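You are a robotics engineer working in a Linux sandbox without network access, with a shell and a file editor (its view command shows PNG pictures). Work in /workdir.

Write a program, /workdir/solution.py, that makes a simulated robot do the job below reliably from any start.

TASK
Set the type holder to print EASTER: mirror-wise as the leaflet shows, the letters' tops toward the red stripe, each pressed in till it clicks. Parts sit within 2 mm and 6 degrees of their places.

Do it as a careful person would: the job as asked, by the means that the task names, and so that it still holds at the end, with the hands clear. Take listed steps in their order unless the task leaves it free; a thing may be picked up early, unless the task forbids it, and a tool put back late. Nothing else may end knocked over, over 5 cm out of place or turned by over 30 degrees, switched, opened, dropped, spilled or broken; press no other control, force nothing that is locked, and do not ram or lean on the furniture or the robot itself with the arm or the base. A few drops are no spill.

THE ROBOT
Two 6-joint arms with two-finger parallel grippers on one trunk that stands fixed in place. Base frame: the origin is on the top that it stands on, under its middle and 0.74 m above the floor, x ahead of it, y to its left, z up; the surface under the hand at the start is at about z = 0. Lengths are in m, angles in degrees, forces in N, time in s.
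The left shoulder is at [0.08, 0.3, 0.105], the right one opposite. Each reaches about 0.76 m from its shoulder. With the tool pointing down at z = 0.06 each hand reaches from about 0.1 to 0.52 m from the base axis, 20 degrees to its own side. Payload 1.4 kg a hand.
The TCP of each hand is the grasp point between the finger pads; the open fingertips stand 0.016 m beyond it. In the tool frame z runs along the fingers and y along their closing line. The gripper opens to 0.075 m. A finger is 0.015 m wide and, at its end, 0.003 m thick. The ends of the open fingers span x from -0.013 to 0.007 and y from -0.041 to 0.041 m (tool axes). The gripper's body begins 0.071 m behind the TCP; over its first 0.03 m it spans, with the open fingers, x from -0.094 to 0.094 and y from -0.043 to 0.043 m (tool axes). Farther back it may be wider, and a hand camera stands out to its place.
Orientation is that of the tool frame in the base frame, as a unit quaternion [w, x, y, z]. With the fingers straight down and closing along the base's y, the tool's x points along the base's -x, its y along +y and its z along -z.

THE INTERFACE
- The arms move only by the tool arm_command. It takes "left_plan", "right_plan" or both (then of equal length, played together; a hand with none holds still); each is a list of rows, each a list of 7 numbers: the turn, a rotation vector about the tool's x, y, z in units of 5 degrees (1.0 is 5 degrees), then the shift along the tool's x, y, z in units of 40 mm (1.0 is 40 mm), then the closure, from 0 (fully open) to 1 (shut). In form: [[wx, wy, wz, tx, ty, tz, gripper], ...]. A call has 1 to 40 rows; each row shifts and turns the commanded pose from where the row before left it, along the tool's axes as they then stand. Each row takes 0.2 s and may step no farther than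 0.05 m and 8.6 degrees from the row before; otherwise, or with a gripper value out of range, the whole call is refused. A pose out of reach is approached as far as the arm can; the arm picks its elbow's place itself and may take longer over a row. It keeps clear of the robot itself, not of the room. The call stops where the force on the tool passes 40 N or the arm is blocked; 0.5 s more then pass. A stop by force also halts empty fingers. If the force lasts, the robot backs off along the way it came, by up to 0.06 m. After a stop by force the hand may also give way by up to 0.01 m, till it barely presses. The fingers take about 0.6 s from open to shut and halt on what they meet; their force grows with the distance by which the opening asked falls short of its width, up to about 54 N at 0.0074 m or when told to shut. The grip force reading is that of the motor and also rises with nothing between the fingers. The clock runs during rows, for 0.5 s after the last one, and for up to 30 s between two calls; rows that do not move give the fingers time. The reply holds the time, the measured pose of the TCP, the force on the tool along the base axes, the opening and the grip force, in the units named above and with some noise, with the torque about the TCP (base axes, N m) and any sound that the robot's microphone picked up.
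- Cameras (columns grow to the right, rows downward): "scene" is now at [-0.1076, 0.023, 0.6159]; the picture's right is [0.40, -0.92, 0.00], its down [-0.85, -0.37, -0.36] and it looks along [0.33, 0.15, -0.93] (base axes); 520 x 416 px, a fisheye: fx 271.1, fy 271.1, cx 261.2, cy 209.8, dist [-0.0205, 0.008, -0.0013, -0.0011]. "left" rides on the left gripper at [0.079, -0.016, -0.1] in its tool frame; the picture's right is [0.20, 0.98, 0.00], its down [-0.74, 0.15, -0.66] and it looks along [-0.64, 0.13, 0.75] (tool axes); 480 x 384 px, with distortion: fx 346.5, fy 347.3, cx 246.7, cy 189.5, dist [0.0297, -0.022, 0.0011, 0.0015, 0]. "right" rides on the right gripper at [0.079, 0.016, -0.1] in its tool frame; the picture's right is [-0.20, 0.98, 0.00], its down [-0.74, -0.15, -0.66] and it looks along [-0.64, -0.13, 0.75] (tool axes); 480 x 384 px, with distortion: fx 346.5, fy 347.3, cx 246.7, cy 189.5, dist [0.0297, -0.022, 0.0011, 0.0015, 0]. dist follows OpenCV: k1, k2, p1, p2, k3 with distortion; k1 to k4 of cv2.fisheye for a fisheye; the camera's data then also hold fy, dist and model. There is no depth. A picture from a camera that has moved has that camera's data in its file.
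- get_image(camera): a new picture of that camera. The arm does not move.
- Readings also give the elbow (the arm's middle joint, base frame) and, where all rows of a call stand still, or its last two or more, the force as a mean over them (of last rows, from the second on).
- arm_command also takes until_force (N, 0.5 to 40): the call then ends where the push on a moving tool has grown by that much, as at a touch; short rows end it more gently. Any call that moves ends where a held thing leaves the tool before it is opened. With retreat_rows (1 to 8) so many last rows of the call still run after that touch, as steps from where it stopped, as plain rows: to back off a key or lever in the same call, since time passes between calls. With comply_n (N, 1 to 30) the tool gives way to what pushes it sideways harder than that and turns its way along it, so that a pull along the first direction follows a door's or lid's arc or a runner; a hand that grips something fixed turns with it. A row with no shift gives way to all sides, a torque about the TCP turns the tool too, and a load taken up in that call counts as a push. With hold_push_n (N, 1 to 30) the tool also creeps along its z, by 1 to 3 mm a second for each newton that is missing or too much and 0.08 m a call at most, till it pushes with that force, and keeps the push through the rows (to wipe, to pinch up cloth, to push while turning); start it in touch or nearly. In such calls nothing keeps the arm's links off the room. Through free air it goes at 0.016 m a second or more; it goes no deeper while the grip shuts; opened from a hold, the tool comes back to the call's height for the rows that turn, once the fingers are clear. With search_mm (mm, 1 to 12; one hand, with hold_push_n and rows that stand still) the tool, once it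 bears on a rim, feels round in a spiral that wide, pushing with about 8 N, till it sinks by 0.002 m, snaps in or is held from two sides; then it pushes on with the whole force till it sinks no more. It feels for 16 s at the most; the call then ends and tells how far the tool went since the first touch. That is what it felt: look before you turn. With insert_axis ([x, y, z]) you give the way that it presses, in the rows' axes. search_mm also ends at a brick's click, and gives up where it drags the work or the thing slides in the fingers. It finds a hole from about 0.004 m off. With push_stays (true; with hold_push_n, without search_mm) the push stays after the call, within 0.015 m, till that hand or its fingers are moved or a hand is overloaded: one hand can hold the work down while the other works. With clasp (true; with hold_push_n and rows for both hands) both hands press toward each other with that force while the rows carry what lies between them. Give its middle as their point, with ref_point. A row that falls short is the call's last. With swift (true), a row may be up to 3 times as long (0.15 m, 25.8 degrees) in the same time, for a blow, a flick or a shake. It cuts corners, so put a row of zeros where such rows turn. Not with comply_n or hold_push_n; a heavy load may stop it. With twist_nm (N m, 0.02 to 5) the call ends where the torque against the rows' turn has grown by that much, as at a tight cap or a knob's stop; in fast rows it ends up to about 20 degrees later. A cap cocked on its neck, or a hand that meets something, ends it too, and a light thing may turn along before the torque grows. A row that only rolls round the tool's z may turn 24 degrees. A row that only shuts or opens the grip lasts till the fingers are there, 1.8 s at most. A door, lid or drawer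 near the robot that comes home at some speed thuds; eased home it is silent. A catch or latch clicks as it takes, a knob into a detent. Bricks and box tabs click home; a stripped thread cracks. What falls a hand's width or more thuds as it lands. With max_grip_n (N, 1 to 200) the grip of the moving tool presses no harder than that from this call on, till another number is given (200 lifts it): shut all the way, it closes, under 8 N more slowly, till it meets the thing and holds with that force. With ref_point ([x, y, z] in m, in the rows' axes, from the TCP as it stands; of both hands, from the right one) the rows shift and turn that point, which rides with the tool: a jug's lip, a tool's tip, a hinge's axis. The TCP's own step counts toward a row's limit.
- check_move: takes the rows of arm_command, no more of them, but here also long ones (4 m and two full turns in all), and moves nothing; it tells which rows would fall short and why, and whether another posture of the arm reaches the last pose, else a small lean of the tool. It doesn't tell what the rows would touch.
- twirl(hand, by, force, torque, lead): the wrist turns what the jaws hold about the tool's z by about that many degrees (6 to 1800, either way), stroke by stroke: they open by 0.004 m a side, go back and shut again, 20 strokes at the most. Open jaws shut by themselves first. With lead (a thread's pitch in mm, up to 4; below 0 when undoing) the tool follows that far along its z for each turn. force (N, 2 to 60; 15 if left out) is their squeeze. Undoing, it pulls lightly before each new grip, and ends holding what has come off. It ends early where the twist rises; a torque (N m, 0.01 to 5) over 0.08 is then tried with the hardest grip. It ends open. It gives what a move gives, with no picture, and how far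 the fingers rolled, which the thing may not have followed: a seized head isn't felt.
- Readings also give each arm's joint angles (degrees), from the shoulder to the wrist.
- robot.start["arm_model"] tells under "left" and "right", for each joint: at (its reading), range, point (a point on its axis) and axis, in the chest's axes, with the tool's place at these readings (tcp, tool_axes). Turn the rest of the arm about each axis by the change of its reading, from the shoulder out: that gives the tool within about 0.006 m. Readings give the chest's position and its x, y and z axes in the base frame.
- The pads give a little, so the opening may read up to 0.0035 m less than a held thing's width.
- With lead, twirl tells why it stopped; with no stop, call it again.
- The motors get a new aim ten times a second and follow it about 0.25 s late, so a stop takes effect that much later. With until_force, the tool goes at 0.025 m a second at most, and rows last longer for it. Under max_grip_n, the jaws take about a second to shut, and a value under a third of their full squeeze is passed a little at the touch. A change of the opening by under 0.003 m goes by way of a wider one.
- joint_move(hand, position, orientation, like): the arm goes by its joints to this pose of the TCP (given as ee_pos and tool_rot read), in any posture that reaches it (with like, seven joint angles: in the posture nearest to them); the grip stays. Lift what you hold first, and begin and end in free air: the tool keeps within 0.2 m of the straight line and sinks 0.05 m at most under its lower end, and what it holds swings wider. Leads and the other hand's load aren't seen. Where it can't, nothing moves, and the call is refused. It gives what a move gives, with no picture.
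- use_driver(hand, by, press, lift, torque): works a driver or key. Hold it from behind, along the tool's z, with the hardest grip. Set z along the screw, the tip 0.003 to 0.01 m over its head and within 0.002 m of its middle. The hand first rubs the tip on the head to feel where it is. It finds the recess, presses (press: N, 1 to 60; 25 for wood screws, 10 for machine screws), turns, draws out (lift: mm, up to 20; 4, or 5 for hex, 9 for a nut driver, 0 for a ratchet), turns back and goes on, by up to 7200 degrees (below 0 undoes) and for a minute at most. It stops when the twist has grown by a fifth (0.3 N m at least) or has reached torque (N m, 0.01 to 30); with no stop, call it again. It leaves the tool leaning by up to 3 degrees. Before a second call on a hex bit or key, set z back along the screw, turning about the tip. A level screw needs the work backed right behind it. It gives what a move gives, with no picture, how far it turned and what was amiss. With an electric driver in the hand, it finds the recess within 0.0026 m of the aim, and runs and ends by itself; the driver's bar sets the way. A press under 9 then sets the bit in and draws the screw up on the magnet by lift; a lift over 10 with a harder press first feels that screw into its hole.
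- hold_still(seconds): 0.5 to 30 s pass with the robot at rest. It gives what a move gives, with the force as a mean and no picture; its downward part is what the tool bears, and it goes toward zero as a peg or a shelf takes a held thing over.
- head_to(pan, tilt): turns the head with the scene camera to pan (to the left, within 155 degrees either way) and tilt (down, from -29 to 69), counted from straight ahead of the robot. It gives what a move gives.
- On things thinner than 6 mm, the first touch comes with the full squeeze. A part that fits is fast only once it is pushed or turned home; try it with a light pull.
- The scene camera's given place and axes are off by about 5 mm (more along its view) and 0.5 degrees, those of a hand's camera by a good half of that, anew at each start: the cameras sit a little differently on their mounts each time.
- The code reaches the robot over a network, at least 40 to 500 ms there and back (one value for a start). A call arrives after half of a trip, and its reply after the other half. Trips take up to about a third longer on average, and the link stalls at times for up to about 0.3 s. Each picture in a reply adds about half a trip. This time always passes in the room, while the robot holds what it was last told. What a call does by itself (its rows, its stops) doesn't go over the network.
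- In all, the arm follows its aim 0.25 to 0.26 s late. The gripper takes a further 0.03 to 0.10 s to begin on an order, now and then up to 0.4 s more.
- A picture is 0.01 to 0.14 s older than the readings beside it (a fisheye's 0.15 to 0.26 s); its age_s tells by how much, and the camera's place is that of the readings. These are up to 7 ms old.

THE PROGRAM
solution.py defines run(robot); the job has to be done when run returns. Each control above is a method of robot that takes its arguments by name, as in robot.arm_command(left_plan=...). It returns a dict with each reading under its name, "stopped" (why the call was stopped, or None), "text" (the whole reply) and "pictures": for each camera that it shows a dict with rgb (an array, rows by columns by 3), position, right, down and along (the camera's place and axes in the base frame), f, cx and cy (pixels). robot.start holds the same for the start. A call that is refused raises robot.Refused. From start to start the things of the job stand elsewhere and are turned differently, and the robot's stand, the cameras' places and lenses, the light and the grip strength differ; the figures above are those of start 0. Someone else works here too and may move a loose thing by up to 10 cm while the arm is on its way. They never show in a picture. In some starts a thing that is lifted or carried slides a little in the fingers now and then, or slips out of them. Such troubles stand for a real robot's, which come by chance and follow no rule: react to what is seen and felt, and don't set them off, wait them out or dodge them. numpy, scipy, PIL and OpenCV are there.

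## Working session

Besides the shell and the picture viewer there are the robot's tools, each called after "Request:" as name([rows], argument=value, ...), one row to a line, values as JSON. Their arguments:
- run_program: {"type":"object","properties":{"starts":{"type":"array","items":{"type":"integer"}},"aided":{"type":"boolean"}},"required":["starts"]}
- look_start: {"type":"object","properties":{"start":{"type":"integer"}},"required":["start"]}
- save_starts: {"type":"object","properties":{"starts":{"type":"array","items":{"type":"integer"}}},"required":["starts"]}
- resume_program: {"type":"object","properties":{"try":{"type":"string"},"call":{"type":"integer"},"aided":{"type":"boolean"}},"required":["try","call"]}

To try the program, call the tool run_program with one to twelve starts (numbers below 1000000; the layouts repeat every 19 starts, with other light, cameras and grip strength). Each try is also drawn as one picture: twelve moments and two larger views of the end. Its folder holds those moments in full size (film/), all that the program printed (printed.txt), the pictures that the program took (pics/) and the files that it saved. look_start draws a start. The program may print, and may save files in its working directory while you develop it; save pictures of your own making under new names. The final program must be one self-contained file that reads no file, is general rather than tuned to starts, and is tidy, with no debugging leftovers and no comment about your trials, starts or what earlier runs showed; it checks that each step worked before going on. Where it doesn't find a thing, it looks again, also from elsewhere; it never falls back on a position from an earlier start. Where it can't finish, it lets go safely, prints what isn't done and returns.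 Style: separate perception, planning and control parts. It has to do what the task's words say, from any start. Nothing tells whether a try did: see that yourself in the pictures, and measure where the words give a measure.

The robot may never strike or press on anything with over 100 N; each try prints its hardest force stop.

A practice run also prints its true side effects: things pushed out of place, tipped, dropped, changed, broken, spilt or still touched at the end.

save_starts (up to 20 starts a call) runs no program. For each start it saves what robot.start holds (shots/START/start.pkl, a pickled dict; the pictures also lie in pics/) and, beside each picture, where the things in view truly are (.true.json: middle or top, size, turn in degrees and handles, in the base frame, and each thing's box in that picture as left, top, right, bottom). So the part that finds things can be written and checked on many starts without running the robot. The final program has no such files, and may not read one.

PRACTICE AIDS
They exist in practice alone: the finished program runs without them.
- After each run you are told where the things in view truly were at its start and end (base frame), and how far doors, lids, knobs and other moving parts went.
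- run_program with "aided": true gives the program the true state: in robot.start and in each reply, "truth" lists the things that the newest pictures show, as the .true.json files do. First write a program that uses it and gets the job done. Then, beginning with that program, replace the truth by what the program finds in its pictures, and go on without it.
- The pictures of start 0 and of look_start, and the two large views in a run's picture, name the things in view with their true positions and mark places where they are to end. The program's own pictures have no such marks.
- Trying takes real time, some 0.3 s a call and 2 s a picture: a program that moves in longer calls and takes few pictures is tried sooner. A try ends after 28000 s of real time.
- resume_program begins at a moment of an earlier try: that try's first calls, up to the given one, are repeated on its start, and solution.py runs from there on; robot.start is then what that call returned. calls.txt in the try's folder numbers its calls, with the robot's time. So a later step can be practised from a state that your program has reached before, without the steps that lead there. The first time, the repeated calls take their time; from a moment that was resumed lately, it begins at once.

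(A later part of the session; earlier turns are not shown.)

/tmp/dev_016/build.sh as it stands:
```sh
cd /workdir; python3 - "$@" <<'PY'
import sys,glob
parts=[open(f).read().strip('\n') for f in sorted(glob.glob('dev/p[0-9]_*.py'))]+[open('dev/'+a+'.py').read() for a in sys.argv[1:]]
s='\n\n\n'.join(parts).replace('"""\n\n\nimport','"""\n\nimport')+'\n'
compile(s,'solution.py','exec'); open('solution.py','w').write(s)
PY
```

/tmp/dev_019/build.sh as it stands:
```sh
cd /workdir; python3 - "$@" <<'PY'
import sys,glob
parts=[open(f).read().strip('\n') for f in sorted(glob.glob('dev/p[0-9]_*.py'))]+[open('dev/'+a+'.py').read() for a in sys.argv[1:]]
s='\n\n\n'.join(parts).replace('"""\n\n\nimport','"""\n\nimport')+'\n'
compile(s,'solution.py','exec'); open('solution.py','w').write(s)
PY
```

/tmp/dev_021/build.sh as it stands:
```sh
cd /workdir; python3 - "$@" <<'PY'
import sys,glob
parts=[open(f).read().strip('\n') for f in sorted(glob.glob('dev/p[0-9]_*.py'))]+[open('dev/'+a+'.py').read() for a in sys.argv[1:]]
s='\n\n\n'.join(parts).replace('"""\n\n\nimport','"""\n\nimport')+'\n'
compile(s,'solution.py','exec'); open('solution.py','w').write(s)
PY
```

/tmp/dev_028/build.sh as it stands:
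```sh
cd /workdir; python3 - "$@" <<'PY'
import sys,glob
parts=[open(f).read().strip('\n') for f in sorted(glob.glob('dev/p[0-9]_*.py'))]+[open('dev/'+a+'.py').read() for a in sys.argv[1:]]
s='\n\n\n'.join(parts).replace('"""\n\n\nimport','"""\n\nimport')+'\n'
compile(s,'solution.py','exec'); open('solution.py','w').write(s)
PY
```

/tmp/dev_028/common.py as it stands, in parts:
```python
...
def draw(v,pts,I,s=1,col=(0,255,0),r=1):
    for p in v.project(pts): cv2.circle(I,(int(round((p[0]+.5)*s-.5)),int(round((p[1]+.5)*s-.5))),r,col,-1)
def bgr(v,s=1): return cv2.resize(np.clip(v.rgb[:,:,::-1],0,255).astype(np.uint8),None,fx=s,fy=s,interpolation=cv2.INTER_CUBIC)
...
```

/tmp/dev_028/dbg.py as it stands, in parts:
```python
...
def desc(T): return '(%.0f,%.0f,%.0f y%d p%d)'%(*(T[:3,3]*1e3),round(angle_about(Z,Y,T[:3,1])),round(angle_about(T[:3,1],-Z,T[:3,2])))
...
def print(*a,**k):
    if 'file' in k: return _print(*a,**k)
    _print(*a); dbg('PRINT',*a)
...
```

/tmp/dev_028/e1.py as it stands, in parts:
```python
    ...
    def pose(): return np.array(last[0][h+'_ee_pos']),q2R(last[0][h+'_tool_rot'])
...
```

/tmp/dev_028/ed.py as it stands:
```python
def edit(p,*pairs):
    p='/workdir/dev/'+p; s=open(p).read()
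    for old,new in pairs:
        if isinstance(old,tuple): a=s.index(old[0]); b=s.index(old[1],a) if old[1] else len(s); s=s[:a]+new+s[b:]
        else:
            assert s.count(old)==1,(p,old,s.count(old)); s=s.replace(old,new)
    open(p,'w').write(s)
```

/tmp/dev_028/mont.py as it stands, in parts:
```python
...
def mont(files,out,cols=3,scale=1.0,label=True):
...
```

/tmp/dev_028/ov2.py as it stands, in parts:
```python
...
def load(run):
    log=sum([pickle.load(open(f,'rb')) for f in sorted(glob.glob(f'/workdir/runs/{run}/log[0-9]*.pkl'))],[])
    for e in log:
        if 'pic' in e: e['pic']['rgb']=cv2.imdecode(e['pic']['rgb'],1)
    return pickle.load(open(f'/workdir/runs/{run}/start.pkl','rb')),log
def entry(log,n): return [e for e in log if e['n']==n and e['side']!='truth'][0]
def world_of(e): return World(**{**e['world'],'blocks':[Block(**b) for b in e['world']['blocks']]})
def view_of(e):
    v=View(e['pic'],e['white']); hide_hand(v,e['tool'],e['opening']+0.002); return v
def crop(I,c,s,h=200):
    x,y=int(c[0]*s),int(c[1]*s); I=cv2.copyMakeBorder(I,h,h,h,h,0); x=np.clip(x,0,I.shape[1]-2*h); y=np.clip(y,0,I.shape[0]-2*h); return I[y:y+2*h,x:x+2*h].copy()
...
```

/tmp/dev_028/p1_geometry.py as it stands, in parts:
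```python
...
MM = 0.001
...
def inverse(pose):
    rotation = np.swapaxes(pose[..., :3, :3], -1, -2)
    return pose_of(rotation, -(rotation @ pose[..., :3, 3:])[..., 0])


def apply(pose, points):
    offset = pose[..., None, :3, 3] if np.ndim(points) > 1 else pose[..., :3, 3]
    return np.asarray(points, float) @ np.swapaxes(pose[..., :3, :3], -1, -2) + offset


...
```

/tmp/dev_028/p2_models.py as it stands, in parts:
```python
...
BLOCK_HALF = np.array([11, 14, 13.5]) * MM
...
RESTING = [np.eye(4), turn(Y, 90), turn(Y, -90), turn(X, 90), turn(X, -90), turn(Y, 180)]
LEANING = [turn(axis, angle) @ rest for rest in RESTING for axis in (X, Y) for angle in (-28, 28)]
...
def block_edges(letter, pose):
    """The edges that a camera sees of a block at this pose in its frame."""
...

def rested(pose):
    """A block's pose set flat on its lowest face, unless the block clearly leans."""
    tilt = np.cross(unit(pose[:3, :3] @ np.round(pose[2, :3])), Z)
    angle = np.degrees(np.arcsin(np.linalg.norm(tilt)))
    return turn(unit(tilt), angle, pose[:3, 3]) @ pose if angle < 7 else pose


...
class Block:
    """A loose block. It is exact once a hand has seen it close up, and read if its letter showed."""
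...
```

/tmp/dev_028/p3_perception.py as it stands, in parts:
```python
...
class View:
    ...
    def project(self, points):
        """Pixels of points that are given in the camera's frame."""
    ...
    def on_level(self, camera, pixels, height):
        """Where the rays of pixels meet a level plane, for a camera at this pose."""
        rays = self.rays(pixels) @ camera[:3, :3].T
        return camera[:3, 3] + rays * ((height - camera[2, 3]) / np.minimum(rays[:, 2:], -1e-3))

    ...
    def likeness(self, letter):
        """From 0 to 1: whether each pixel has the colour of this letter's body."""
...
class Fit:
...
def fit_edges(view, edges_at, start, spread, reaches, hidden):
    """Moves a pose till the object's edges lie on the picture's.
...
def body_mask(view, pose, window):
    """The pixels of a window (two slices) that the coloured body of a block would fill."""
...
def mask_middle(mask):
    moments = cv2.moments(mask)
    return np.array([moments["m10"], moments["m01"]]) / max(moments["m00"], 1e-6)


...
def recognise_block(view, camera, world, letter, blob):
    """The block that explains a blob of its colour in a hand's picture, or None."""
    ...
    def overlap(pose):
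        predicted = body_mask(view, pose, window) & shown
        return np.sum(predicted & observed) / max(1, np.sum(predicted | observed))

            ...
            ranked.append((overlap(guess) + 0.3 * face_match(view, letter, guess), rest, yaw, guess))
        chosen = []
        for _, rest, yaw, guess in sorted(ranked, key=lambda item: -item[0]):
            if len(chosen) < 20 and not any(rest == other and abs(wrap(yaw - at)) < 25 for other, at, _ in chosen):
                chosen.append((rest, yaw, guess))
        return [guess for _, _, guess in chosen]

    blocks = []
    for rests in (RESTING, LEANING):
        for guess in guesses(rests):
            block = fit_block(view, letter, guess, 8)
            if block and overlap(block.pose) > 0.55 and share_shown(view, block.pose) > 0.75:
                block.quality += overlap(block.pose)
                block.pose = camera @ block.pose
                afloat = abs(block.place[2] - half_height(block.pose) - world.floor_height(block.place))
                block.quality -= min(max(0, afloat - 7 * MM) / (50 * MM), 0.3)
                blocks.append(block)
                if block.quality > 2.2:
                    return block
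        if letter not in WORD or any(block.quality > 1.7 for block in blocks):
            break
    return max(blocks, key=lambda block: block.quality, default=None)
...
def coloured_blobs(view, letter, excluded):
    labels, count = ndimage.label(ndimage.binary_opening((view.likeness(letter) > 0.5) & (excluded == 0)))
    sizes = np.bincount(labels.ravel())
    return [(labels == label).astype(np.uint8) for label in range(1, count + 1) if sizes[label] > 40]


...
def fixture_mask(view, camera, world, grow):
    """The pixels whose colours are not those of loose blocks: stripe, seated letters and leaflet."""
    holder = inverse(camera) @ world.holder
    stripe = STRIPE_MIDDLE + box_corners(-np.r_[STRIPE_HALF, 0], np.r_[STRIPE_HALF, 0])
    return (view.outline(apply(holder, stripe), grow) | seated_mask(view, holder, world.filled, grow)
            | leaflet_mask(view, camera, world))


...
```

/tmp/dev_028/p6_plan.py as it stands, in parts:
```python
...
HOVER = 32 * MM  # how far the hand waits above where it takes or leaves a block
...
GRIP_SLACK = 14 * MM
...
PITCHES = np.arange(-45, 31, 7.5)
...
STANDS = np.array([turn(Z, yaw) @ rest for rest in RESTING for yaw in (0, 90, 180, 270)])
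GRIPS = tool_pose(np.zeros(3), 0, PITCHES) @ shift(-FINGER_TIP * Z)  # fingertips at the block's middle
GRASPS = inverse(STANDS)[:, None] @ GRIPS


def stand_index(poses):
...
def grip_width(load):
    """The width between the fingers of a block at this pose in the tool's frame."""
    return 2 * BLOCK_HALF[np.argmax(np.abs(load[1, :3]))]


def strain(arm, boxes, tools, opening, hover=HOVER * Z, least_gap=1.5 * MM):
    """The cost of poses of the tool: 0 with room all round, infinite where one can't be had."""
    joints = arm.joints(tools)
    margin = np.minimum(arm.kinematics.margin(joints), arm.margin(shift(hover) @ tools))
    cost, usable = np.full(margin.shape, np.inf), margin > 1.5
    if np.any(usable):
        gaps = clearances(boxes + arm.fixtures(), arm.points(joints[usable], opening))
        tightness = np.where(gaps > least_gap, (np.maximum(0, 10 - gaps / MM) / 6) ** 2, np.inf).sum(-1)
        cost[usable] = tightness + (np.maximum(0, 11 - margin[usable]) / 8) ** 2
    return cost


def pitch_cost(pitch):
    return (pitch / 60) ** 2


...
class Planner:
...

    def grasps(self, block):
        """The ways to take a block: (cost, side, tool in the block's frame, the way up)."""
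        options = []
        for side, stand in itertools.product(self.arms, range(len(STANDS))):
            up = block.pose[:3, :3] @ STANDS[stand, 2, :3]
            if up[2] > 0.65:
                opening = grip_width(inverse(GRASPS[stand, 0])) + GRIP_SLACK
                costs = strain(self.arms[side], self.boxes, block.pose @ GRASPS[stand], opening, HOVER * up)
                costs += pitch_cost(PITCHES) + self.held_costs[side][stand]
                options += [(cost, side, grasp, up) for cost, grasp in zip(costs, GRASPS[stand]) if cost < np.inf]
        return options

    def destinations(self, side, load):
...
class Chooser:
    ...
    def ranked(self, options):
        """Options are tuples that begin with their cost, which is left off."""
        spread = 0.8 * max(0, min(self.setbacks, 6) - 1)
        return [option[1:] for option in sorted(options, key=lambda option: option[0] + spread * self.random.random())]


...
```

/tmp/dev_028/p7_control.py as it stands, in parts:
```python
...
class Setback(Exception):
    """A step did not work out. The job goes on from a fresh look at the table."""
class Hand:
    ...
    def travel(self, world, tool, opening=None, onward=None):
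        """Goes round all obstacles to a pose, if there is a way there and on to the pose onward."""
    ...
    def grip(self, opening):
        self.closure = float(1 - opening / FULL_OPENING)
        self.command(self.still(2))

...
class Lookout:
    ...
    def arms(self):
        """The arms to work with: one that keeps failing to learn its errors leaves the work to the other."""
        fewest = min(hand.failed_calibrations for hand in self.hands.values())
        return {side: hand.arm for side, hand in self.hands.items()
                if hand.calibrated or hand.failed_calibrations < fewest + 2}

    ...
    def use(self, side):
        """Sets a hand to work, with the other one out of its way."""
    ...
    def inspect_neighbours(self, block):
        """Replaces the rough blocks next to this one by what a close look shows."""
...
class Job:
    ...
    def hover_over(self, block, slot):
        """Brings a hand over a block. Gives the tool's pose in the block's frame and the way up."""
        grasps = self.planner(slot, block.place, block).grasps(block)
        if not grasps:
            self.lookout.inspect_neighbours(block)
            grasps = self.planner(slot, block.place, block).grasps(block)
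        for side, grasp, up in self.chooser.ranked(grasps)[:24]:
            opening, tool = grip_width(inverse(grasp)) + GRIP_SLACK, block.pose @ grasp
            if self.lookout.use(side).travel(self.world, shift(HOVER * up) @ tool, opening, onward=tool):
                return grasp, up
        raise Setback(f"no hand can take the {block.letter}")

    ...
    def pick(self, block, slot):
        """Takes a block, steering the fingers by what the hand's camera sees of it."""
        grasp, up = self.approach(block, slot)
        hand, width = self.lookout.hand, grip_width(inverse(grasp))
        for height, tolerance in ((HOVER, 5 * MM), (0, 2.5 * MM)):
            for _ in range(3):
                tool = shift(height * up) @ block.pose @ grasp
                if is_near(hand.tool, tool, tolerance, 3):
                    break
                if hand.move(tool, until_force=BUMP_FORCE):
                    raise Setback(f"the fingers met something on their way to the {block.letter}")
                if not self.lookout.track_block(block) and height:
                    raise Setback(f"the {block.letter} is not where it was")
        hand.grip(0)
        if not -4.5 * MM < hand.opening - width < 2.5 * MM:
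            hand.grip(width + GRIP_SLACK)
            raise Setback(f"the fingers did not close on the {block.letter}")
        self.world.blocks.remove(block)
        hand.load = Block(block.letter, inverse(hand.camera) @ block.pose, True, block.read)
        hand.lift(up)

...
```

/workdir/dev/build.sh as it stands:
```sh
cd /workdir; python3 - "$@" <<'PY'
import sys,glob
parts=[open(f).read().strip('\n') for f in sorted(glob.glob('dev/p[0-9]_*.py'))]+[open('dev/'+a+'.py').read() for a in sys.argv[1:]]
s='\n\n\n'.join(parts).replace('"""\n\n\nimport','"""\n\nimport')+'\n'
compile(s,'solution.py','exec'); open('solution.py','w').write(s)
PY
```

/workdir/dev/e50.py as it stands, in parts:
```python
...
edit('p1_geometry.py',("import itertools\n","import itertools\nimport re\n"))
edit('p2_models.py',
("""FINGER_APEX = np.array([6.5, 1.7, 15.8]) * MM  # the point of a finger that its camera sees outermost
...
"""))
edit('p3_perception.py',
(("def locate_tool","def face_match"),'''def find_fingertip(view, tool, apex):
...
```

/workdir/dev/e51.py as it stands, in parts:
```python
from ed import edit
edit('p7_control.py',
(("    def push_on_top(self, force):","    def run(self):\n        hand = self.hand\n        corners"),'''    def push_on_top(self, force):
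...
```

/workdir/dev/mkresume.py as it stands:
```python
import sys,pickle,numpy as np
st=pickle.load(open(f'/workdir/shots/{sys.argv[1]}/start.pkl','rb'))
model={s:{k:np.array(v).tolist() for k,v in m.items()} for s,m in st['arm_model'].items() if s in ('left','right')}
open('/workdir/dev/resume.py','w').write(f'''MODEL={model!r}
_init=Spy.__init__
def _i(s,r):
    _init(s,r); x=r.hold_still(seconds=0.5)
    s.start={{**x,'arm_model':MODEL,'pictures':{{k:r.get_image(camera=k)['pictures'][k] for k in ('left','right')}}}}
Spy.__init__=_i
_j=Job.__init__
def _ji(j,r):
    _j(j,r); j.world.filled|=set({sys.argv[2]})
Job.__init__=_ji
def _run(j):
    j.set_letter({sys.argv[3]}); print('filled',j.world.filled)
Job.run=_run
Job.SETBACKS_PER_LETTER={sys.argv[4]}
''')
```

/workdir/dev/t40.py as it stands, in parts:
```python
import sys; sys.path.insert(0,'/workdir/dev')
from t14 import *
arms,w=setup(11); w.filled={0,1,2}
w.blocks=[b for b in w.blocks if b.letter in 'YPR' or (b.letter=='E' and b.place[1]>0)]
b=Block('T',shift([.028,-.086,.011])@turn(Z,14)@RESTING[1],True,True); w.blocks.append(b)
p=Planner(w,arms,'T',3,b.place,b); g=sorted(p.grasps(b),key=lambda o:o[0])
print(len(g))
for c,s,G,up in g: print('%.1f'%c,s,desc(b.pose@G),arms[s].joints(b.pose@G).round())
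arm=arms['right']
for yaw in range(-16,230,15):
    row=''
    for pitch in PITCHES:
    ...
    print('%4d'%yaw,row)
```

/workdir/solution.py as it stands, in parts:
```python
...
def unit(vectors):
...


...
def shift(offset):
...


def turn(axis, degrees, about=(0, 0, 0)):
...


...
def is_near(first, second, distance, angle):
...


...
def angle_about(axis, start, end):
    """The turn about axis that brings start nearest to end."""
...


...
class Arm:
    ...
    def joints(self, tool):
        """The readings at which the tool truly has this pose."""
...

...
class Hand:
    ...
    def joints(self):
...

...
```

View /workdir/view/m.png

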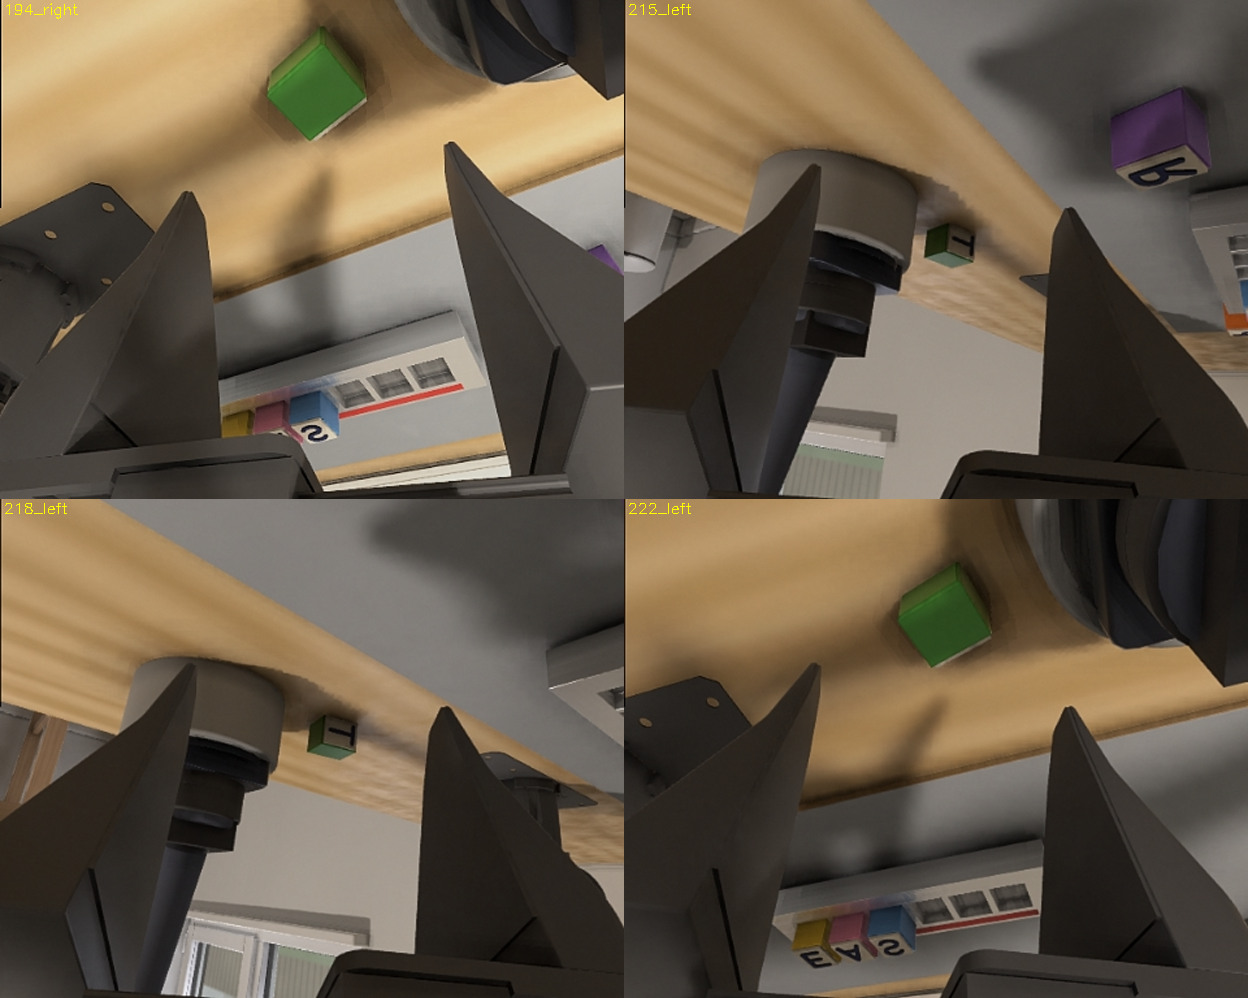

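```bash
cd /workdir; cat dev/common.py; cat > dev/t41.py <<'EOF'
from ov2 import *
st,log=load('032_start95011')
ims=[]; s=4
for n in (20,39,42,45):
    e=entry(log,n); v=view_of(e); w=world_of(e); cam=e['camera']; I=bgr(v,s)
    excluded=v.hidden|fixture_mask(v,cam,w,4)
    blobs=coloured_blobs(v,'T',excluded)
    print(n,'blobs',[(b.sum(),(v.on_level(cam,mask_middle(b),0.02)[0]*1e3).round()) for b in blobs])
    place=np.array([.028,-.086,.011])
    c=v.project(apply(inverse(cam),place))
    L=(v.likeness('T')*255).astype(np.uint8); L=cv2.cvtColor(cv2.resize(L,None,fx=s,fy=s,interpolation=cv2.INTER_NEAREST),cv2.COLOR_GRAY2BGR)
    for b in blobs:
        r=recognise_block(v,cam,w,'T',b)
        if r:
            print('  best %.2f'%r.quality,r.read,(r.place*1e3).round(1),r.pose[:3,2].round(2),r.pose[:3,1].round(2))
            P=inverse(cam)@r.pose; draw(v,apply(P,block_edges('T',P).points),I,s,(0,0,255)); c=v.project(P[:3,3])
    ims+=[crop(I,c,s,200),crop(L,c,s,200)]
mont(ims,'/workdir/view/m.png',4)
EOF
cd dev; python3 t41.py
```

```text
import sys,pickle,glob,time,json,os
sys.path.insert(0,'/workdir/dev')
for f in sorted(glob.glob('/workdir/dev/p[0-9]_*.py')): exec(compile(open(f).read(),f,'exec'),globals())
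from mont import mont
np.set_printoptions(precision=2, suppress=True, linewidth=200)
def toolpose(r,h):
    w=r[h+'_tool_rot']; return pose_of(Rotation.from_quat([*w[1:],w[0]]).as_matrix(),r[h+'_ee_pos'])
def truth_of(start):
    return json.load(open(f'/workdir/shots/{start%19}/pics/000_scene.true.json'))['things']
def true_holder(start):
    t=[t for t in truth_of(start) if t['name']=='type holder'][0]
    return shift([*t['centre'][:2],0.028])@turn(Z,t['yaw'])
def draw(v,pts,I,s=1,col=(0,255,0),r=1):
    for p in v.project(pts): cv2.circle(I,(int(round((p[0]+.5)*s-.5)),int(round((p[1]+.5)*s-.5))),r,col,-1)
def bgr(v,s=1): return cv2.resize(np.clip(v.rgb[:,:,::-1],0,255).astype(np.uint8),None,fx=s,fy=s,interpolation=cv2.INTER_CUBIC)
def tw(T): return pose_twist(T)*[57.3,57.3,57.3,1e3,1e3,1e3]
20 blobs [(np.uint64(3052), array([ 29., -88.,  20.]))]
  best 1.67 False [ 29.1 -88.6  19.3] [-0.18  0.89 -0.41] [-0.25  0.36  0.9 ]
39 blobs []
42 blobs []
45 blobs [(np.uint64(2773), array([ 33., -92.,  20.]))]
  best 1.66 False [ 39.5 -92.6  13.9] [0.83 0.23 0.51] [-0.2   0.97 -0.11]
```

View /workdir/view/m.png

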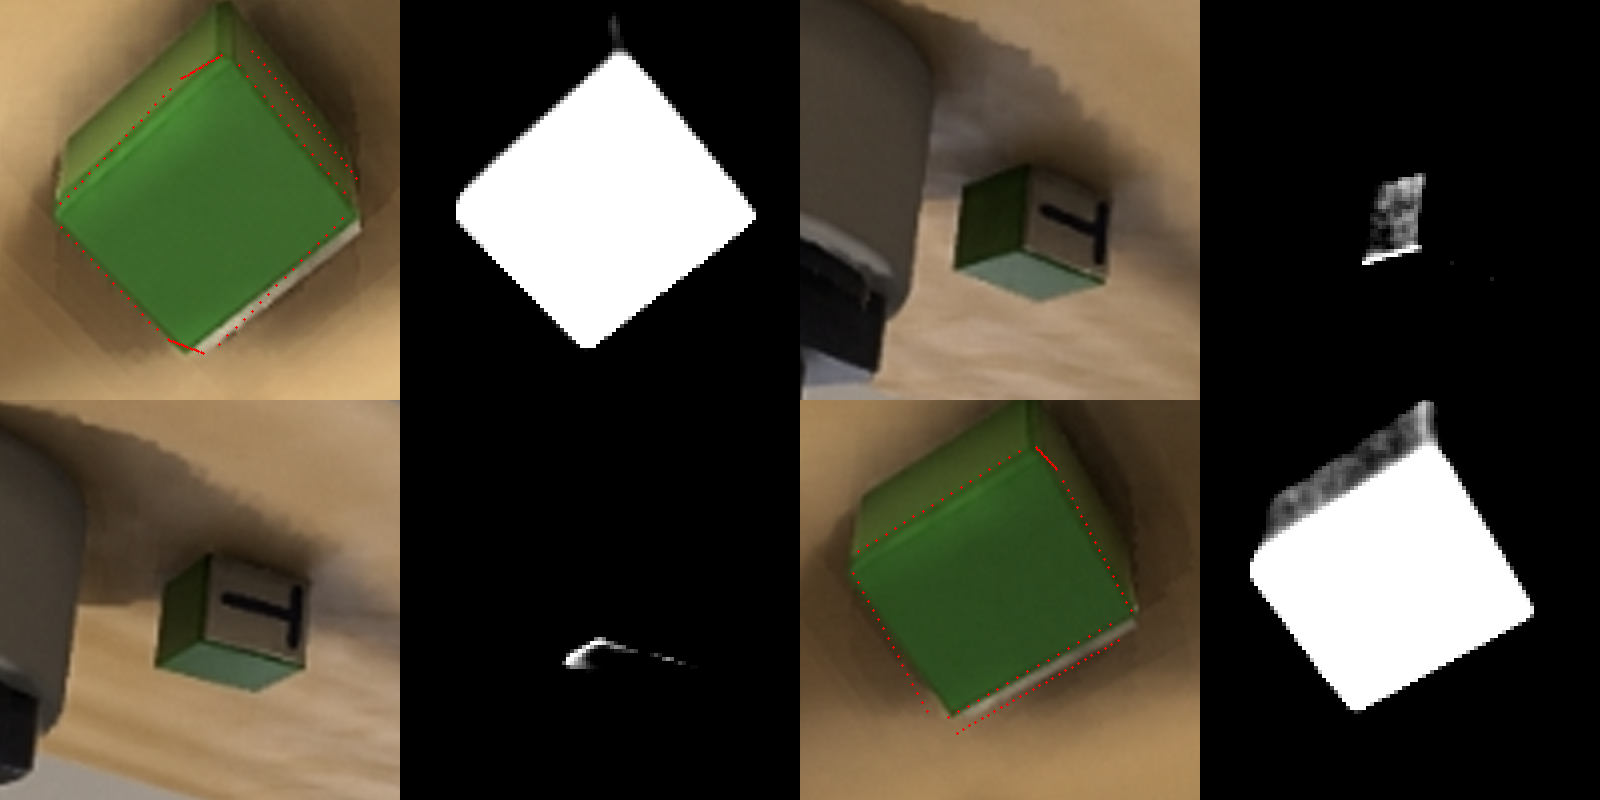

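```bash
cd /workdir; cat > dev/t42.py <<'EOF'
from ov2 import *
st,log=load('032_start95011')
ims=[]; s=4
orig=fit_block
for n in (20,45):
    e=entry(log,n); v=view_of(e); w=world_of(e); cam=e['camera']
    excluded=v.hidden|fixture_mask(v,cam,w,4)
    blob=coloured_blobs(v,'T',excluded)[0]
    rec=[]
    def fit_block(view,letter,guess,reach):
        f=fit_edges(view, functools.partial(block_edges, letter), guess, np.repeat([6, 4 * MM], 3),np.geomspace(reach, 1.5, 6), view.hidden)
        b=orig(view,letter,guess,reach); rec.append((guess,f,b and b.quality)); return b
    recognise_block(v,cam,w,'T',blob)
    print(n)
    win=(slice(0,384),slice(0,480))
    for i,(g,f,q) in enumerate(rec):
        m=body_mask(v,f.pose,win); ov=(m&blob).sum()/(m|blob).sum()
        P=cam@f.pose; tilt=np.degrees(np.arccos(np.abs(P[2,:3]).max()))
        if i<20 or (q and q+ov>1.5): print('  %2d sup %.2f n %3d q %s ov %.2f'%(i,f.support,f.count,q and round(q,2),ov),(P[:3,3]*1e3).round(),'face',P[:3,2].round(2),'tilt %.0f'%tilt)
    ch=v.chroma
    for name,px in (('top',v.project(apply(inverse(cam),np.array([.03,-.088,.022])))),):
        x,y=px.astype(int); print(ch[y-50:y+10:4,x-14].round(2).tolist())
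EOF
cd dev; python3 t42.py
```

```text
20
[[0.1599999964237213, 0.3199999928474426], [0.15000000596046448, 0.3199999928474426], [0.1599999964237213, 0.30000001192092896], [0.0, 0.49000000953674316], [-0.12999999523162842, 0.6000000238418579], [-0.14000000059604645, 0.6100000143051147], [-0.33000001311302185, 0.7599999904632568], [-0.5600000023841858, 0.7799999713897705], [-0.550000011920929, 0.7699999809265137], [-0.5299999713897705, 0.75], [-0.5199999809265137, 0.7400000095367432], [-0.5099999904632568, 0.7099999785423279], [-0.5, 0.699999988079071], [-0.5199999809265137, 0.7200000286102295], [-0.5, 0.6899999976158142]]
45
[[0.17000000178813934, 0.3199999928474426], [0.17000000178813934, 0.3100000023841858], [0.1599999964237213, 0.3100000023841858], [0.15000000596046448, 0.28999999165534973], [0.12999999523162842, 0.28999999165534973], [0.05999999865889549, 0.3100000023841858], [-0.20000000298023224, 0.6299999952316284], [-0.2199999988079071, 0.6399999856948853], [-0.2199999988079071, 0.6600000262260437], [-0.47999998927116394, 0.800000011920929], [-0.6000000238418579, 0.7900000214576721], [-0.5299999713897705, 0.7200000286102295], [-0.5199999809265137, 0.7300000190734863], [-0.5400000214576721, 0.7099999785423279], [-0.5, 0.6800000071525574]]
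```

```bash
cd /workdir/dev; sed -i 's/^from ov2 import \*/from ov2 import *\nimport common/; s/^    recognise_block(v,cam,w,.T.,blob)/    common.fit_block=fit_block; recognise_block(v,cam,w,"T",blob)/; /ch=v.chroma/,$d' t42.py; python3 t42.py
```

```text
20
   0 sup 0.57 n  74 q 0.57 ov 0.89 [ 26. -90.  15.] face [-0.97 -0.23 -0.01] tilt 1
   1 sup 0.57 n  74 q 0.57 ov 0.89 [ 26. -90.  15.] face [-0.97 -0.23 -0.01] tilt 1
   2 sup 0.77 n  92 q 0.77 ov 0.82 [ 27. -89.  14.] face [-0.97 -0.26 -0.05] tilt 3
   3 sup 0.77 n  92 q 0.77 ov 0.82 [ 27. -89.  14.] face [-0.97 -0.26 -0.05] tilt 3
   4 sup 0.63 n  83 q 0.63 ov 0.81 [ 30. -90.  13.] face [0.96 0.26 0.06] tilt 4
   5 sup 0.63 n  83 q 0.63 ov 0.81 [ 30. -90.  13.] face [0.96 0.26 0.06] tilt 4
   6 sup 0.52 n  60 q None ov 0.93 [ 32. -91.  12.] face [ 0.24 -0.97  0.05] tilt 8
   7 sup 0.52 n  60 q None ov 0.93 [ 32. -91.  12.] face [ 0.24 -0.97  0.05] tilt 8
   8 sup 0.70 n  85 q 0.7 ov 0.92 [ 33. -90.  10.] face [0.95 0.27 0.15] tilt 14
   9 sup 0.70 n  85 q 0.7 ov 0.92 [ 33. -90.  10.] face [0.95 0.27 0.15] tilt 14
  10 sup 0.66 n  86 q 0.66 ov 0.78 [ 26. -85.  16.] face [-0.24  0.97 -0.02] tilt 2
  11 sup 0.67 n  87 q 0.67 ov 0.78 [ 26. -85.  16.] face [-0.24  0.97 -0.02] tilt 1
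  12 sup 0.19 n  36 q None ov 0.71 [ 29. -87.  11.] face [-0.62  0.78  0.01] tilt 1
  13 sup 0.49 n  84 q None ov 0.76 [ 32. -92.  11.] face [ 0.23 -0.97 -0.03] tilt 3
  14 sup 0.50 n  85 q None ov 0.76 [ 32. -92.  11.] face [ 0.23 -0.97 -0.02] tilt 3
  15 sup 0.74 n  71 q 0.74 ov 0.90 [ 31. -91.  13.] face [ 0.16 -0.15 -0.97] tilt 13
  16 sup 0.74 n  71 q 0.74 ov 0.89 [ 31. -91.  13.] face [ 0.16 -0.15 -0.97] tilt 13
  17 sup 0.35 n  28 q None ov 0.73 [ 29. -87.  11.] face [-0.46  0.89 -0.01] tilt 1
  18 sup 0.21 n  39 q None ov 0.70 [ 28. -88.  11.] face [-0.87  0.5  -0.01] tilt 1
  19 sup 0.54 n  78 q None ov 0.74 [ 30. -89.  14.] face [-0.03  0.05 -1.  ] tilt 3
  24 sup 0.69 n  80 q 0.69 ov 0.95 [ 31. -89.  18.] face [ 0.19 -0.97  0.13] tilt 25
  25 sup 0.70 n  81 q 0.7 ov 0.95 [ 31. -89.  18.] face [ 0.19 -0.97  0.13] tilt 25
  26 sup 0.63 n  67 q 0.63 ov 0.89 [ 35. -89.  14.] face [0.83 0.22 0.5 ] tilt 31
  27 sup 0.64 n  68 q 0.64 ov 0.89 [ 35. -89.  14.] face [0.83 0.22 0.5 ] tilt 31
  28 sup 0.75 n  87 q 0.75 ov 0.92 [ 29. -89.  19.] face [-0.18  0.89 -0.41] tilt 26
  29 sup 0.75 n  87 q 0.75 ov 0.92 [ 29. -89.  19.] face [-0.18  0.89 -0.41] tilt 26
  30 sup 0.74 n  72 q 0.74 ov 0.91 [ 30. -84.  18.] face [-0.21  0.98 -0.06] tilt 24
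  31 sup 0.74 n  72 q 0.74 ov 0.91 [ 30. -84.  18.] face [-0.21  0.98 -0.06] tilt 24
  36 sup 0.62 n  72 q 0.62 ov 0.89 [ 28. -88.  19.] face [-0.9  -0.21 -0.37] tilt 22
  37 sup 0.63 n  73 q 0.63 ov 0.89 [ 28. -88.  19.] face [-0.9  -0.21 -0.37] tilt 22
45
   0 sup 0.72 n  58 q 0.4 ov 0.88 [ 32. -94.  11.] face [-0.97 -0.24 -0.01] tilt 10
   1 sup 0.73 n  59 q 0.43 ov 0.88 [ 32. -94.  11.] face [-0.97 -0.24 -0.01] tilt 10
   2 sup 0.53 n  58 q None ov 0.87 [ 29. -94.  16.] face [-0.97 -0.24 -0.05] tilt 3
   3 sup 0.53 n  58 q None ov 0.87 [ 29. -94.  16.] face [-0.97 -0.24 -0.05] tilt 3
   4 sup 0.59 n  78 q 0.59 ov 0.79 [ 32. -95.  14.] face [ 0.25 -0.97  0.04] tilt 3
   5 sup 0.59 n  78 q 0.59 ov 0.79 [ 32. -95.  14.] face [ 0.25 -0.97  0.04] tilt 3
   6 sup 0.77 n 108 q 0.77 ov 0.78 [ 35. -93.  13.] face [ 0.98  0.19 -0.03] tilt 6
   7 sup 0.77 n 108 q 0.77 ov 0.78 [ 35. -93.  13.] face [ 0.98  0.19 -0.03] tilt 6
   8 sup 0.62 n 101 q 0.62 ov 0.79 [ 35. -94.  11.] face [0.96 0.27 0.07] tilt 6
   9 sup 0.61 n 100 q 0.61 ov 0.79 [ 35. -94.  12.] face [0.96 0.27 0.07] tilt 6
  10 sup 0.70 n  80 q 0.7 ov 0.74 [ 32. -91.  14.] face [-0.1  -0.04 -0.99] tilt 6
  11 sup 0.71 n  81 q 0.71 ov 0.74 [ 32. -91.  14.] face [-0.1  -0.04 -0.99] tilt 6
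  12 sup 0.55 n  94 q 0.55 ov 0.77 [ 36. -95.  11.] face [ 0.25 -0.97 -0.05] tilt 3
  13 sup 0.55 n  93 q None ov 0.77 [ 36. -95.  12.] face [ 0.25 -0.97 -0.04] tilt 2
  14 sup 0.32 n  35 q None ov 0.69 [ 33. -91.  11.] face [-0.46  0.89 -0.01] tilt 1
  15 sup 0.19 n  35 q None ov 0.69 [ 31. -90.  11.] face [-0.87  0.49 -0.01] tilt 1
  16 sup 0.19 n  35 q None ov 0.69 [ 33. -90.  11.] face [-0.77  0.63 -0.  ] tilt 1
  17 sup 0.17 n  19 q None ov 0.72 [ 32. -90.  14.] face [-0.5   0.87  0.  ] tilt 1
  18 sup 0.51 n  74 q None ov 0.74 [ 34. -92.  15.] face [-0.02  0.09 -1.  ] tilt 5
  19 sup 0.51 n  74 q None ov 0.74 [ 34. -92.  15.] face [-0.02  0.09 -1.  ] tilt 5
  20 sup 0.72 n  84 q 0.72 ov 0.93 [ 35. -92.  19.] face [ 0.2  -0.98  0.08] tilt 28
  21 sup 0.73 n  85 q 0.73 ov 0.93 [ 35. -92.  19.] face [ 0.2  -0.98  0.08] tilt 28
  26 sup 0.75 n  80 q 0.75 ov 0.91 [ 39. -93.  14.] face [0.83 0.23 0.51] tilt 31
  27 sup 0.75 n  80 q 0.75 ov 0.91 [ 39. -93.  14.] face [0.83 0.23 0.51] tilt 31
  28 sup 0.77 n  75 q 0.77 ov 0.87 [ 34. -87.  19.] face [-0.22  0.97 -0.06] tilt 28
  29 sup 0.77 n  75 q 0.77 ov 0.88 [ 34. -87.  19.] face [-0.22  0.97 -0.06] tilt 28
  30 sup 0.66 n  80 q 0.66 ov 0.90 [ 36. -93.  13.] face [-0.87 -0.22 -0.44] tilt 27
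  31 sup 0.66 n  80 q 0.66 ov 0.90 [ 36. -94.  13.] face [-0.87 -0.22 -0.44] tilt 27
  34 sup 0.69 n  66 q 0.69 ov 0.89 [ 36. -93.  17.] face [ 0.49  0.01 -0.87] tilt 30
  35 sup 0.69 n  66 q 0.69 ov 0.89 [ 36. -93.  17.] face [ 0.49  0.01 -0.87] tilt 30
```

```bash
cd /workdir/dev; cat ed.py; grep -n "rested\|grip_width" p*.py; cat > /tmp/e1.py <<'EOF'
from ed import edit
edit('p2_models.py','''def rested(pose):
    """A block's pose set flat on its lowest face, unless the block clearly leans."""
    tilt = np.cross(unit(pose[:3, :3] @ np.round(pose[2, :3])), Z)
    angle = np.degrees(np.arcsin(np.linalg.norm(tilt)))
    return turn(unit(tilt), angle, pose[:3, 3]) @ pose if angle < 7 else pose
''','''def squared(pose, direction):
    """A block's pose turned as little as it takes for one of its faces to look in a direction."""
    normal = max(np.r_[pose[:3, :3].T, -pose[:3, :3].T], key=direction.dot)
    axis = unit(np.cross(normal, direction))
    return turn(axis, angle_about(axis, normal, direction), pose[:3, 3]) @ pose


def rested(pose):
    """A block's pose set flat on its lowest face, unless the block clearly leans."""
    flat = squared(pose, Z)
    return flat if is_near(flat, pose, MM, 7) else pose
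''')
edit('p3_perception.py','''    for rests in (RESTING, LEANING):
''','''    for rests, rarity in ((RESTING, 0), (LEANING, 0.17)):
''')
edit('p3_perception.py','''                block.quality += overlap(block.pose)
''','''                block.quality += overlap(block.pose) - rarity
''')
edit('p6_plan.py','''GRASPS = inverse(STANDS)[:, None] @ GRIPS
''','''GRASPS = inverse(STANDS)[:, None] @ GRIPS
SKEWS = (15, -15, 30, -30)  # a hand that can't come square to a block turns it that far as the fingers shut
''')
edit('p6_plan.py','''def strain(''','''def opening_for(grasp):
    """How wide the fingers open to come down round a block; grasp is the tool's pose in the block's frame."""
    return 2 * BLOCK_HALF @ np.abs(grasp[:3, 1]) + GRIP_SLACK


def strain(''')
edit('p6_plan.py','''    def grasps(self, block):
        """The ways to take a block: (cost, side, tool in the block's frame, the way up)."""
        options = []
        for side, stand in itertools.product(self.arms, range(len(STANDS))):
            up = block.pose[:3, :3] @ STANDS[stand, 2, :3]
            if up[2] > 0.65:
                opening = grip_width(inverse(GRASPS[stand, 0])) + GRIP_SLACK
                costs = strain(self.arms[side], self.boxes, block.pose @ GRASPS[stand], opening, HOVER * up)
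                costs += pitch_cost(PITCHES) + self.held_costs[side][stand]
                options += [(cost, side, grasp, up) for cost, grasp in zip(costs, GRASPS[stand]) if cost < np.inf]
        return options
''','''    def grasps(self, block, skews=(0,)):
        """The ways to take a block: (cost, side, tool in the block's frame, the way up)."""
        options = []
        for side, stand, skew in itertools.product(self.arms, range(len(STANDS)), skews):
            up = block.pose[:3, :3] @ STANDS[stand, 2, :3]
            if up[2] > 0.65:
                grasps = inverse(STANDS[stand]) @ turn(Z, skew) @ GRIPS
                costs = strain(self.arms[side], self.boxes, block.pose @ grasps, opening_for(grasps[0]), HOVER * up)
                costs += pitch_cost(PITCHES) + self.held_costs[side][stand] + abs(skew) / 30
                options += [(cost, side, grasp, up) for cost, grasp in zip(costs, grasps) if cost < np.inf]
        return options
''')
edit('p7_control.py','''        grasps = self.planner(slot, block.place, block).grasps(block)
        if not grasps:
            self.lookout.inspect_neighbours(block)
            grasps = self.planner(slot, block.place, block).grasps(block)
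        for side, grasp, up in self.chooser.ranked(grasps)[:24]:
            opening, tool = grip_width(inverse(grasp)) + GRIP_SLACK, block.pose @ grasp
            if self.lookout.use(side).travel(self.world, shift(HOVER * up) @ tool, opening, onward=tool):
                return grasp, up
''','''        planner = self.planner(slot, block.place, block)
        if not planner.grasps(block):
            self.lookout.inspect_neighbours(block)
            planner = self.planner(slot, block.place, block)
        for skews in ((0,), SKEWS):
            for side, grasp, up in self.chooser.ranked(planner.grasps(block, skews))[:24]:
                tool = block.pose @ grasp
                if self.lookout.use(side).travel(self.world, shift(HOVER * up) @ tool, opening_for(grasp), onward=tool):
                    return grasp, up
''')
edit('p7_control.py','''            hand.grip(width + GRIP_SLACK)
            raise Setback(f"the fingers did not close''','''            hand.grip(opening_for(grasp))
            raise Setback(f"the fingers did not close''')
edit('p7_control.py','''        hand.load = Block(block.letter, inverse(hand.camera) @ block.pose, True, block.read)
''','''        hand.load = Block(block.letter, inverse(hand.camera) @ squared(block.pose, hand.tool[:3, 1]), True, block.read)
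''')
EOF
PYTHONPATH=. python3 /tmp/e1.py; cd ..; sh dev/build.sh; awk 'length>120' solution.py; cd dev; python3 t41.py
```

```text
def edit(p,*pairs):
    p='/workdir/dev/'+p; s=open(p).read()
    for old,new in pairs:
        if isinstance(old,tuple): a=s.index(old[0]); b=s.index(old[1],a) if old[1] else len(s); s=s[:a]+new+s[b:]
        else:
            assert s.count(old)==1,(p,old,s.count(old)); s=s.replace(old,new)
    open(p,'w').write(s)
p2_models.py:201:def rested(pose):
p6_plan.py:23:def grip_width(load):
p6_plan.py:95:        costs = strain(self.arms[side], self.boxes, shift(2 * MM * Z) @ tools, grip_width(loads[0]) + 4 * MM)
p6_plan.py:119:                opening = grip_width(inverse(GRASPS[stand, 0])) + GRIP_SLACK
p6_plan.py:258:    costs = strain(arm, world.obstacles(), poses @ inverse(load), grip_width(load), 10 * MM * Z)
p7_control.py:318:            best.pose = rested(best.pose)
p7_control.py:370:            block.pose = rested(pose)
p7_control.py:518:            opening, tool = grip_width(inverse(grasp)) + GRIP_SLACK, block.pose @ grasp
p7_control.py:537:        hand, width = self.lookout.hand, grip_width(inverse(grasp))
20 blobs [(np.uint64(3052), array([ 29., -88.,  20.]))]
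  best 1.67 False [ 29.1 -88.6  19.3] [-0.18  0.89 -0.41] [-0.25  0.36  0.9 ]
39 blobs []
42 blobs []
45 blobs [(np.uint64(2773), array([ 33., -92.,  20.]))]
  best 1.66 False [ 39.5 -92.6  13.9] [0.83 0.23 0.51] [-0.2   0.97 -0.11]Traceback (most recent call last):
  File "/tmp/e1.py", line 2, in <module>
    edit('p2_models.py','''def rested(pose):
    ~~~~^^^^^^^^^^^^^^^^^^^^^^^^^^^^^^^^^^^^
        """A block's pose set flat on its lowest face, unless the block clearly leans."""
        ^^^^^^^^^^^^^^^^^^^^^^^^^^^^^^^^^^^^^^^^^^^^^^^^^^^^^^^^^^^^^^^^^^^^^^^^^^^^^^^^^
    ...<13 lines>...
        return flat if is_near(flat, pose, MM, 7) else pose
        ^^^^^^^^^^^^^^^^^^^^^^^^^^^^^^^^^^^^^^^^^^^^^^^^^^^
    ''')
    ^^^^
  File "/workdir/dev/ed.py", line 3, in edit
    for old,new in pairs:
        ^^^^^^^
ValueError: too many values to unpack (expected 2)
```

```bash
cd /workdir/dev; sed -i 's/^from ed import edit/import ed\ndef edit(p,a,b): ed.edit(p,(a,b))/' /tmp/e1.py; PYTHONPATH=. python3 /tmp/e1.py; cd ..; sh dev/build.sh; awk 'length>120' solution.py; cd dev; python3 t41.py; cd ..; cat >> dev/t40.py <<'EOF'
g=sorted(p.grasps(b,SKEWS),key=lambda o:o[0]); print(len(g))
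for c,s,G,up in g[:30]: print('%.1f'%c,s,desc(b.pose@G),arms[s].joints(b.pose@G).round(),opening_for(G))
EOF
python3 dev/t40.py | tail -31
```

```text
20 blobs [(np.uint64(3052), array([ 29., -88.,  20.]))]
  best 1.64 False [ 31.3 -90.8  12.8] [ 0.16 -0.15 -0.97] [-0.15  0.97 -0.18]
39 blobs []
42 blobs []
45 blobs [(np.uint64(2773), array([ 33., -92.,  20.]))]
  best 1.55 False [ 34.5 -92.7  13.3] [ 0.98  0.19 -0.03] [-0.19  0.98 -0.1 ]
60
5.4 right (0.04,-0.09 y-16 p30) [ 63.  -3. 143.  47.  61.  77.] 0.051748711305964284
5.7 left (0.04,-0.09 y-16 p30) [78. 46. 74. 75. 64. 58.] 0.051748711305964284
6.0 left (0.04,-0.09 y179 p-38) [ 84.  31.  90.  65.  53. -99.] 0.04803403735386197
6.0 right (0.04,-0.09 y179 p-38) [  78.   -4.  134.   58.   53. -103.] 0.04803403735386197
6.2 left (0.04,-0.09 y-1 p30) [76. 37. 89. 62. 61. 73.] 0.04803403735386197
6.2 right (0.04,-0.09 y-1 p30) [ 65.   6. 134.  53.  63.  63.] 0.04803403735386197
6.7 right (0.04,-0.09 y164 p-45) [ 72.  -9. 141.  50.  45. -93.] 0.051748711305964284
7.1 right (0.02,-0.09 y-151 p15) [123.  -9. 140.  50. 105. -86.] 0.048034037353861976
7.1 left (0.03,-0.09 y-16 p22) [80. 41. 78. 71. 70. 62.] 0.051748711305964284
7.1 right (0.03,-0.09 y-16 p22) [ 68.  -8. 142.  48.  68.  84.] 0.051748711305964284
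7.3 right (0.02,-0.09 y-151 p22) [129.  -5. 140.  49. 112. -79.] 0.048034037353861976
7.3 left (0.03,-0.09 y-1 p22) [79. 34. 91. 61. 68. 77.] 0.04803403735386197
7.3 right (0.03,-0.09 y-1 p22) [ 70.   0. 135.  52.  69.  69.] 0.04803403735386197
7.4 right (0.03,-0.09 y-151 p7) [117. -10. 139.  51.  97. -92.] 0.048034037353861976
7.4 left (0.03,-0.09 y-151 p7) [102.  39.  76.  70.  96. -48.] 0.048034037353861976
7.5 right (0.03,-0.09 y-136 p7) [ 116.  -15.  142.   51.   97. -108.] 0.05174871130596428
7.5 right (0.02,-0.09 y-151 p30) [134.  -1. 141.  48. 119. -73.] 0.048034037353861976
7.6 right (0.03,-0.09 y-136 p15) [ 123.  -16.  145.   47.  105. -102.] 0.05174871130596428
7.6 left (0.03,-0.09 y-136 p7) [101.  43.  70.  73.  94. -35.] 0.05174871130596428
7.7 left (0.03,-0.09 y-46 p7) [88. 41. 73. 72. 85. 42.] 0.05138268590217984
7.7 left (0.03,-0.09 y-136 p0) [ 99.  36.  80.  64.  90. -37.] 0.05174871130596428
7.8 right (0.02,-0.09 y-136 p22) [129. -14. 148.  45. 112. -95.] 0.05174871130596428
7.8 left (0.02,-0.09 y-151 p15) [104.  45.  68.  77. 101. -46.] 0.048034037353861976
8.0 right (0.02,-0.09 y-136 p30) [135. -11. 149.  42. 120. -89.] 0.05174871130596428
8.0 left (0.03,-0.09 y-151 p0) [100.  34.  83.  63.  90. -51.] 0.048034037353861976
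8.1 right (0.03,-0.10 y89 p-38) [104. -39. 158.  24.  99.  12.] 0.047326930572675424
8.2 left (0.03,-0.09 y179 p-23) [ 90.  28.  91.  61.  68. -91.] 0.04803403735386197
8.2 right (0.03,-0.09 y119 p-38) [ 88. -36. 157.  26.  72. -25.] 0.04732693057267543
8.3 left (0.04,-0.09 y179 p-30) [ 87.  29.  91.  62.  60. -95.] 0.04803403735386197
8.3 right (0.04,-0.09 y179 p-30) [ 84.  -7. 135.  55.  60. -95.] 0.04803403735386197
```

```bash
cd /workdir/dev; sed -i 's/planner.grasps(block, skews))\[:24\]/planner.grasps(block, skews))[:40]/' p7_control.py; cd ..; python3 dev/mkresume.py 95011 "[0,1,2]" 3 9; sh dev/build.sh dbg resume
```

```text
(no output)
```

Request:
resume_program(try="030_start95011", call=137)

```text
start 95011: the program ran to its end; ended at 567 s after 356 calls; force stops 0; side effects: none; picture: runs/034_start95011/film.png
truly, at the start (base frame, m): letter e block middle [0.349, -0.068, 0.02], turned 102.0 degrees; letter a block middle [0.276, -0.185, 0.02], turned -67.0 degrees; letter s block middle [0.273, -0.008, 0.02], turned -16.0 degrees; letter t block middle [0.122, -0.098, 0.02], turned 138.0 degrees; letter e block middle [0.339, 0.075, 0.02], turned -35.0 degrees; letter r block middle [0.187, -0.001, 0.02], turned 103.0 degrees; letter stamp leaflet middle [0.493, -0.251, 0.133], turned -93.0 degrees; project board middle [0.24, -0.17, 0.003], turned -90.0 degrees; type holder middle [0.215, -0.17, 0.017], turned -90.0 degrees; letter p block middle [0.195, -0.32, 0.02], turned -90.0 degrees; egg-shaped soap middle [0.17, 0.49, 0.009], turned -170.0 degrees
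truly, at the end (base frame, m): letter e block middle [0.215, -0.237, 0.034], turned -90.0 degrees; letter a block middle [0.215, -0.21, 0.034], turned -90.0 degrees; letter s block middle [0.215, -0.183, 0.034], turned -90.0 degrees; letter t block middle [0.215, -0.156, 0.034], turned -90.0 degrees; letter e block middle [0.339, 0.075, 0.02], turned -35.0 degrees; letter r block middle [0.187, -0.001, 0.02], turned 103.0 degrees; type holder middle [0.215, -0.17, 0.017], turned -90.0 degrees; project board middle [0.24, -0.17, 0.003], turned -90.0 degrees; letter p block middle [0.195, -0.32, 0.02], turned -90.0 degrees; letter y block middle [0.29, -0.385, 0.02], turned -90.0 degrees; letter stamp leaflet middle [0.493, -0.251, 0.133], turned -93.0 degrees
Setback with the T: the T is not where it was
filled {0, 1, 2, 3}
```

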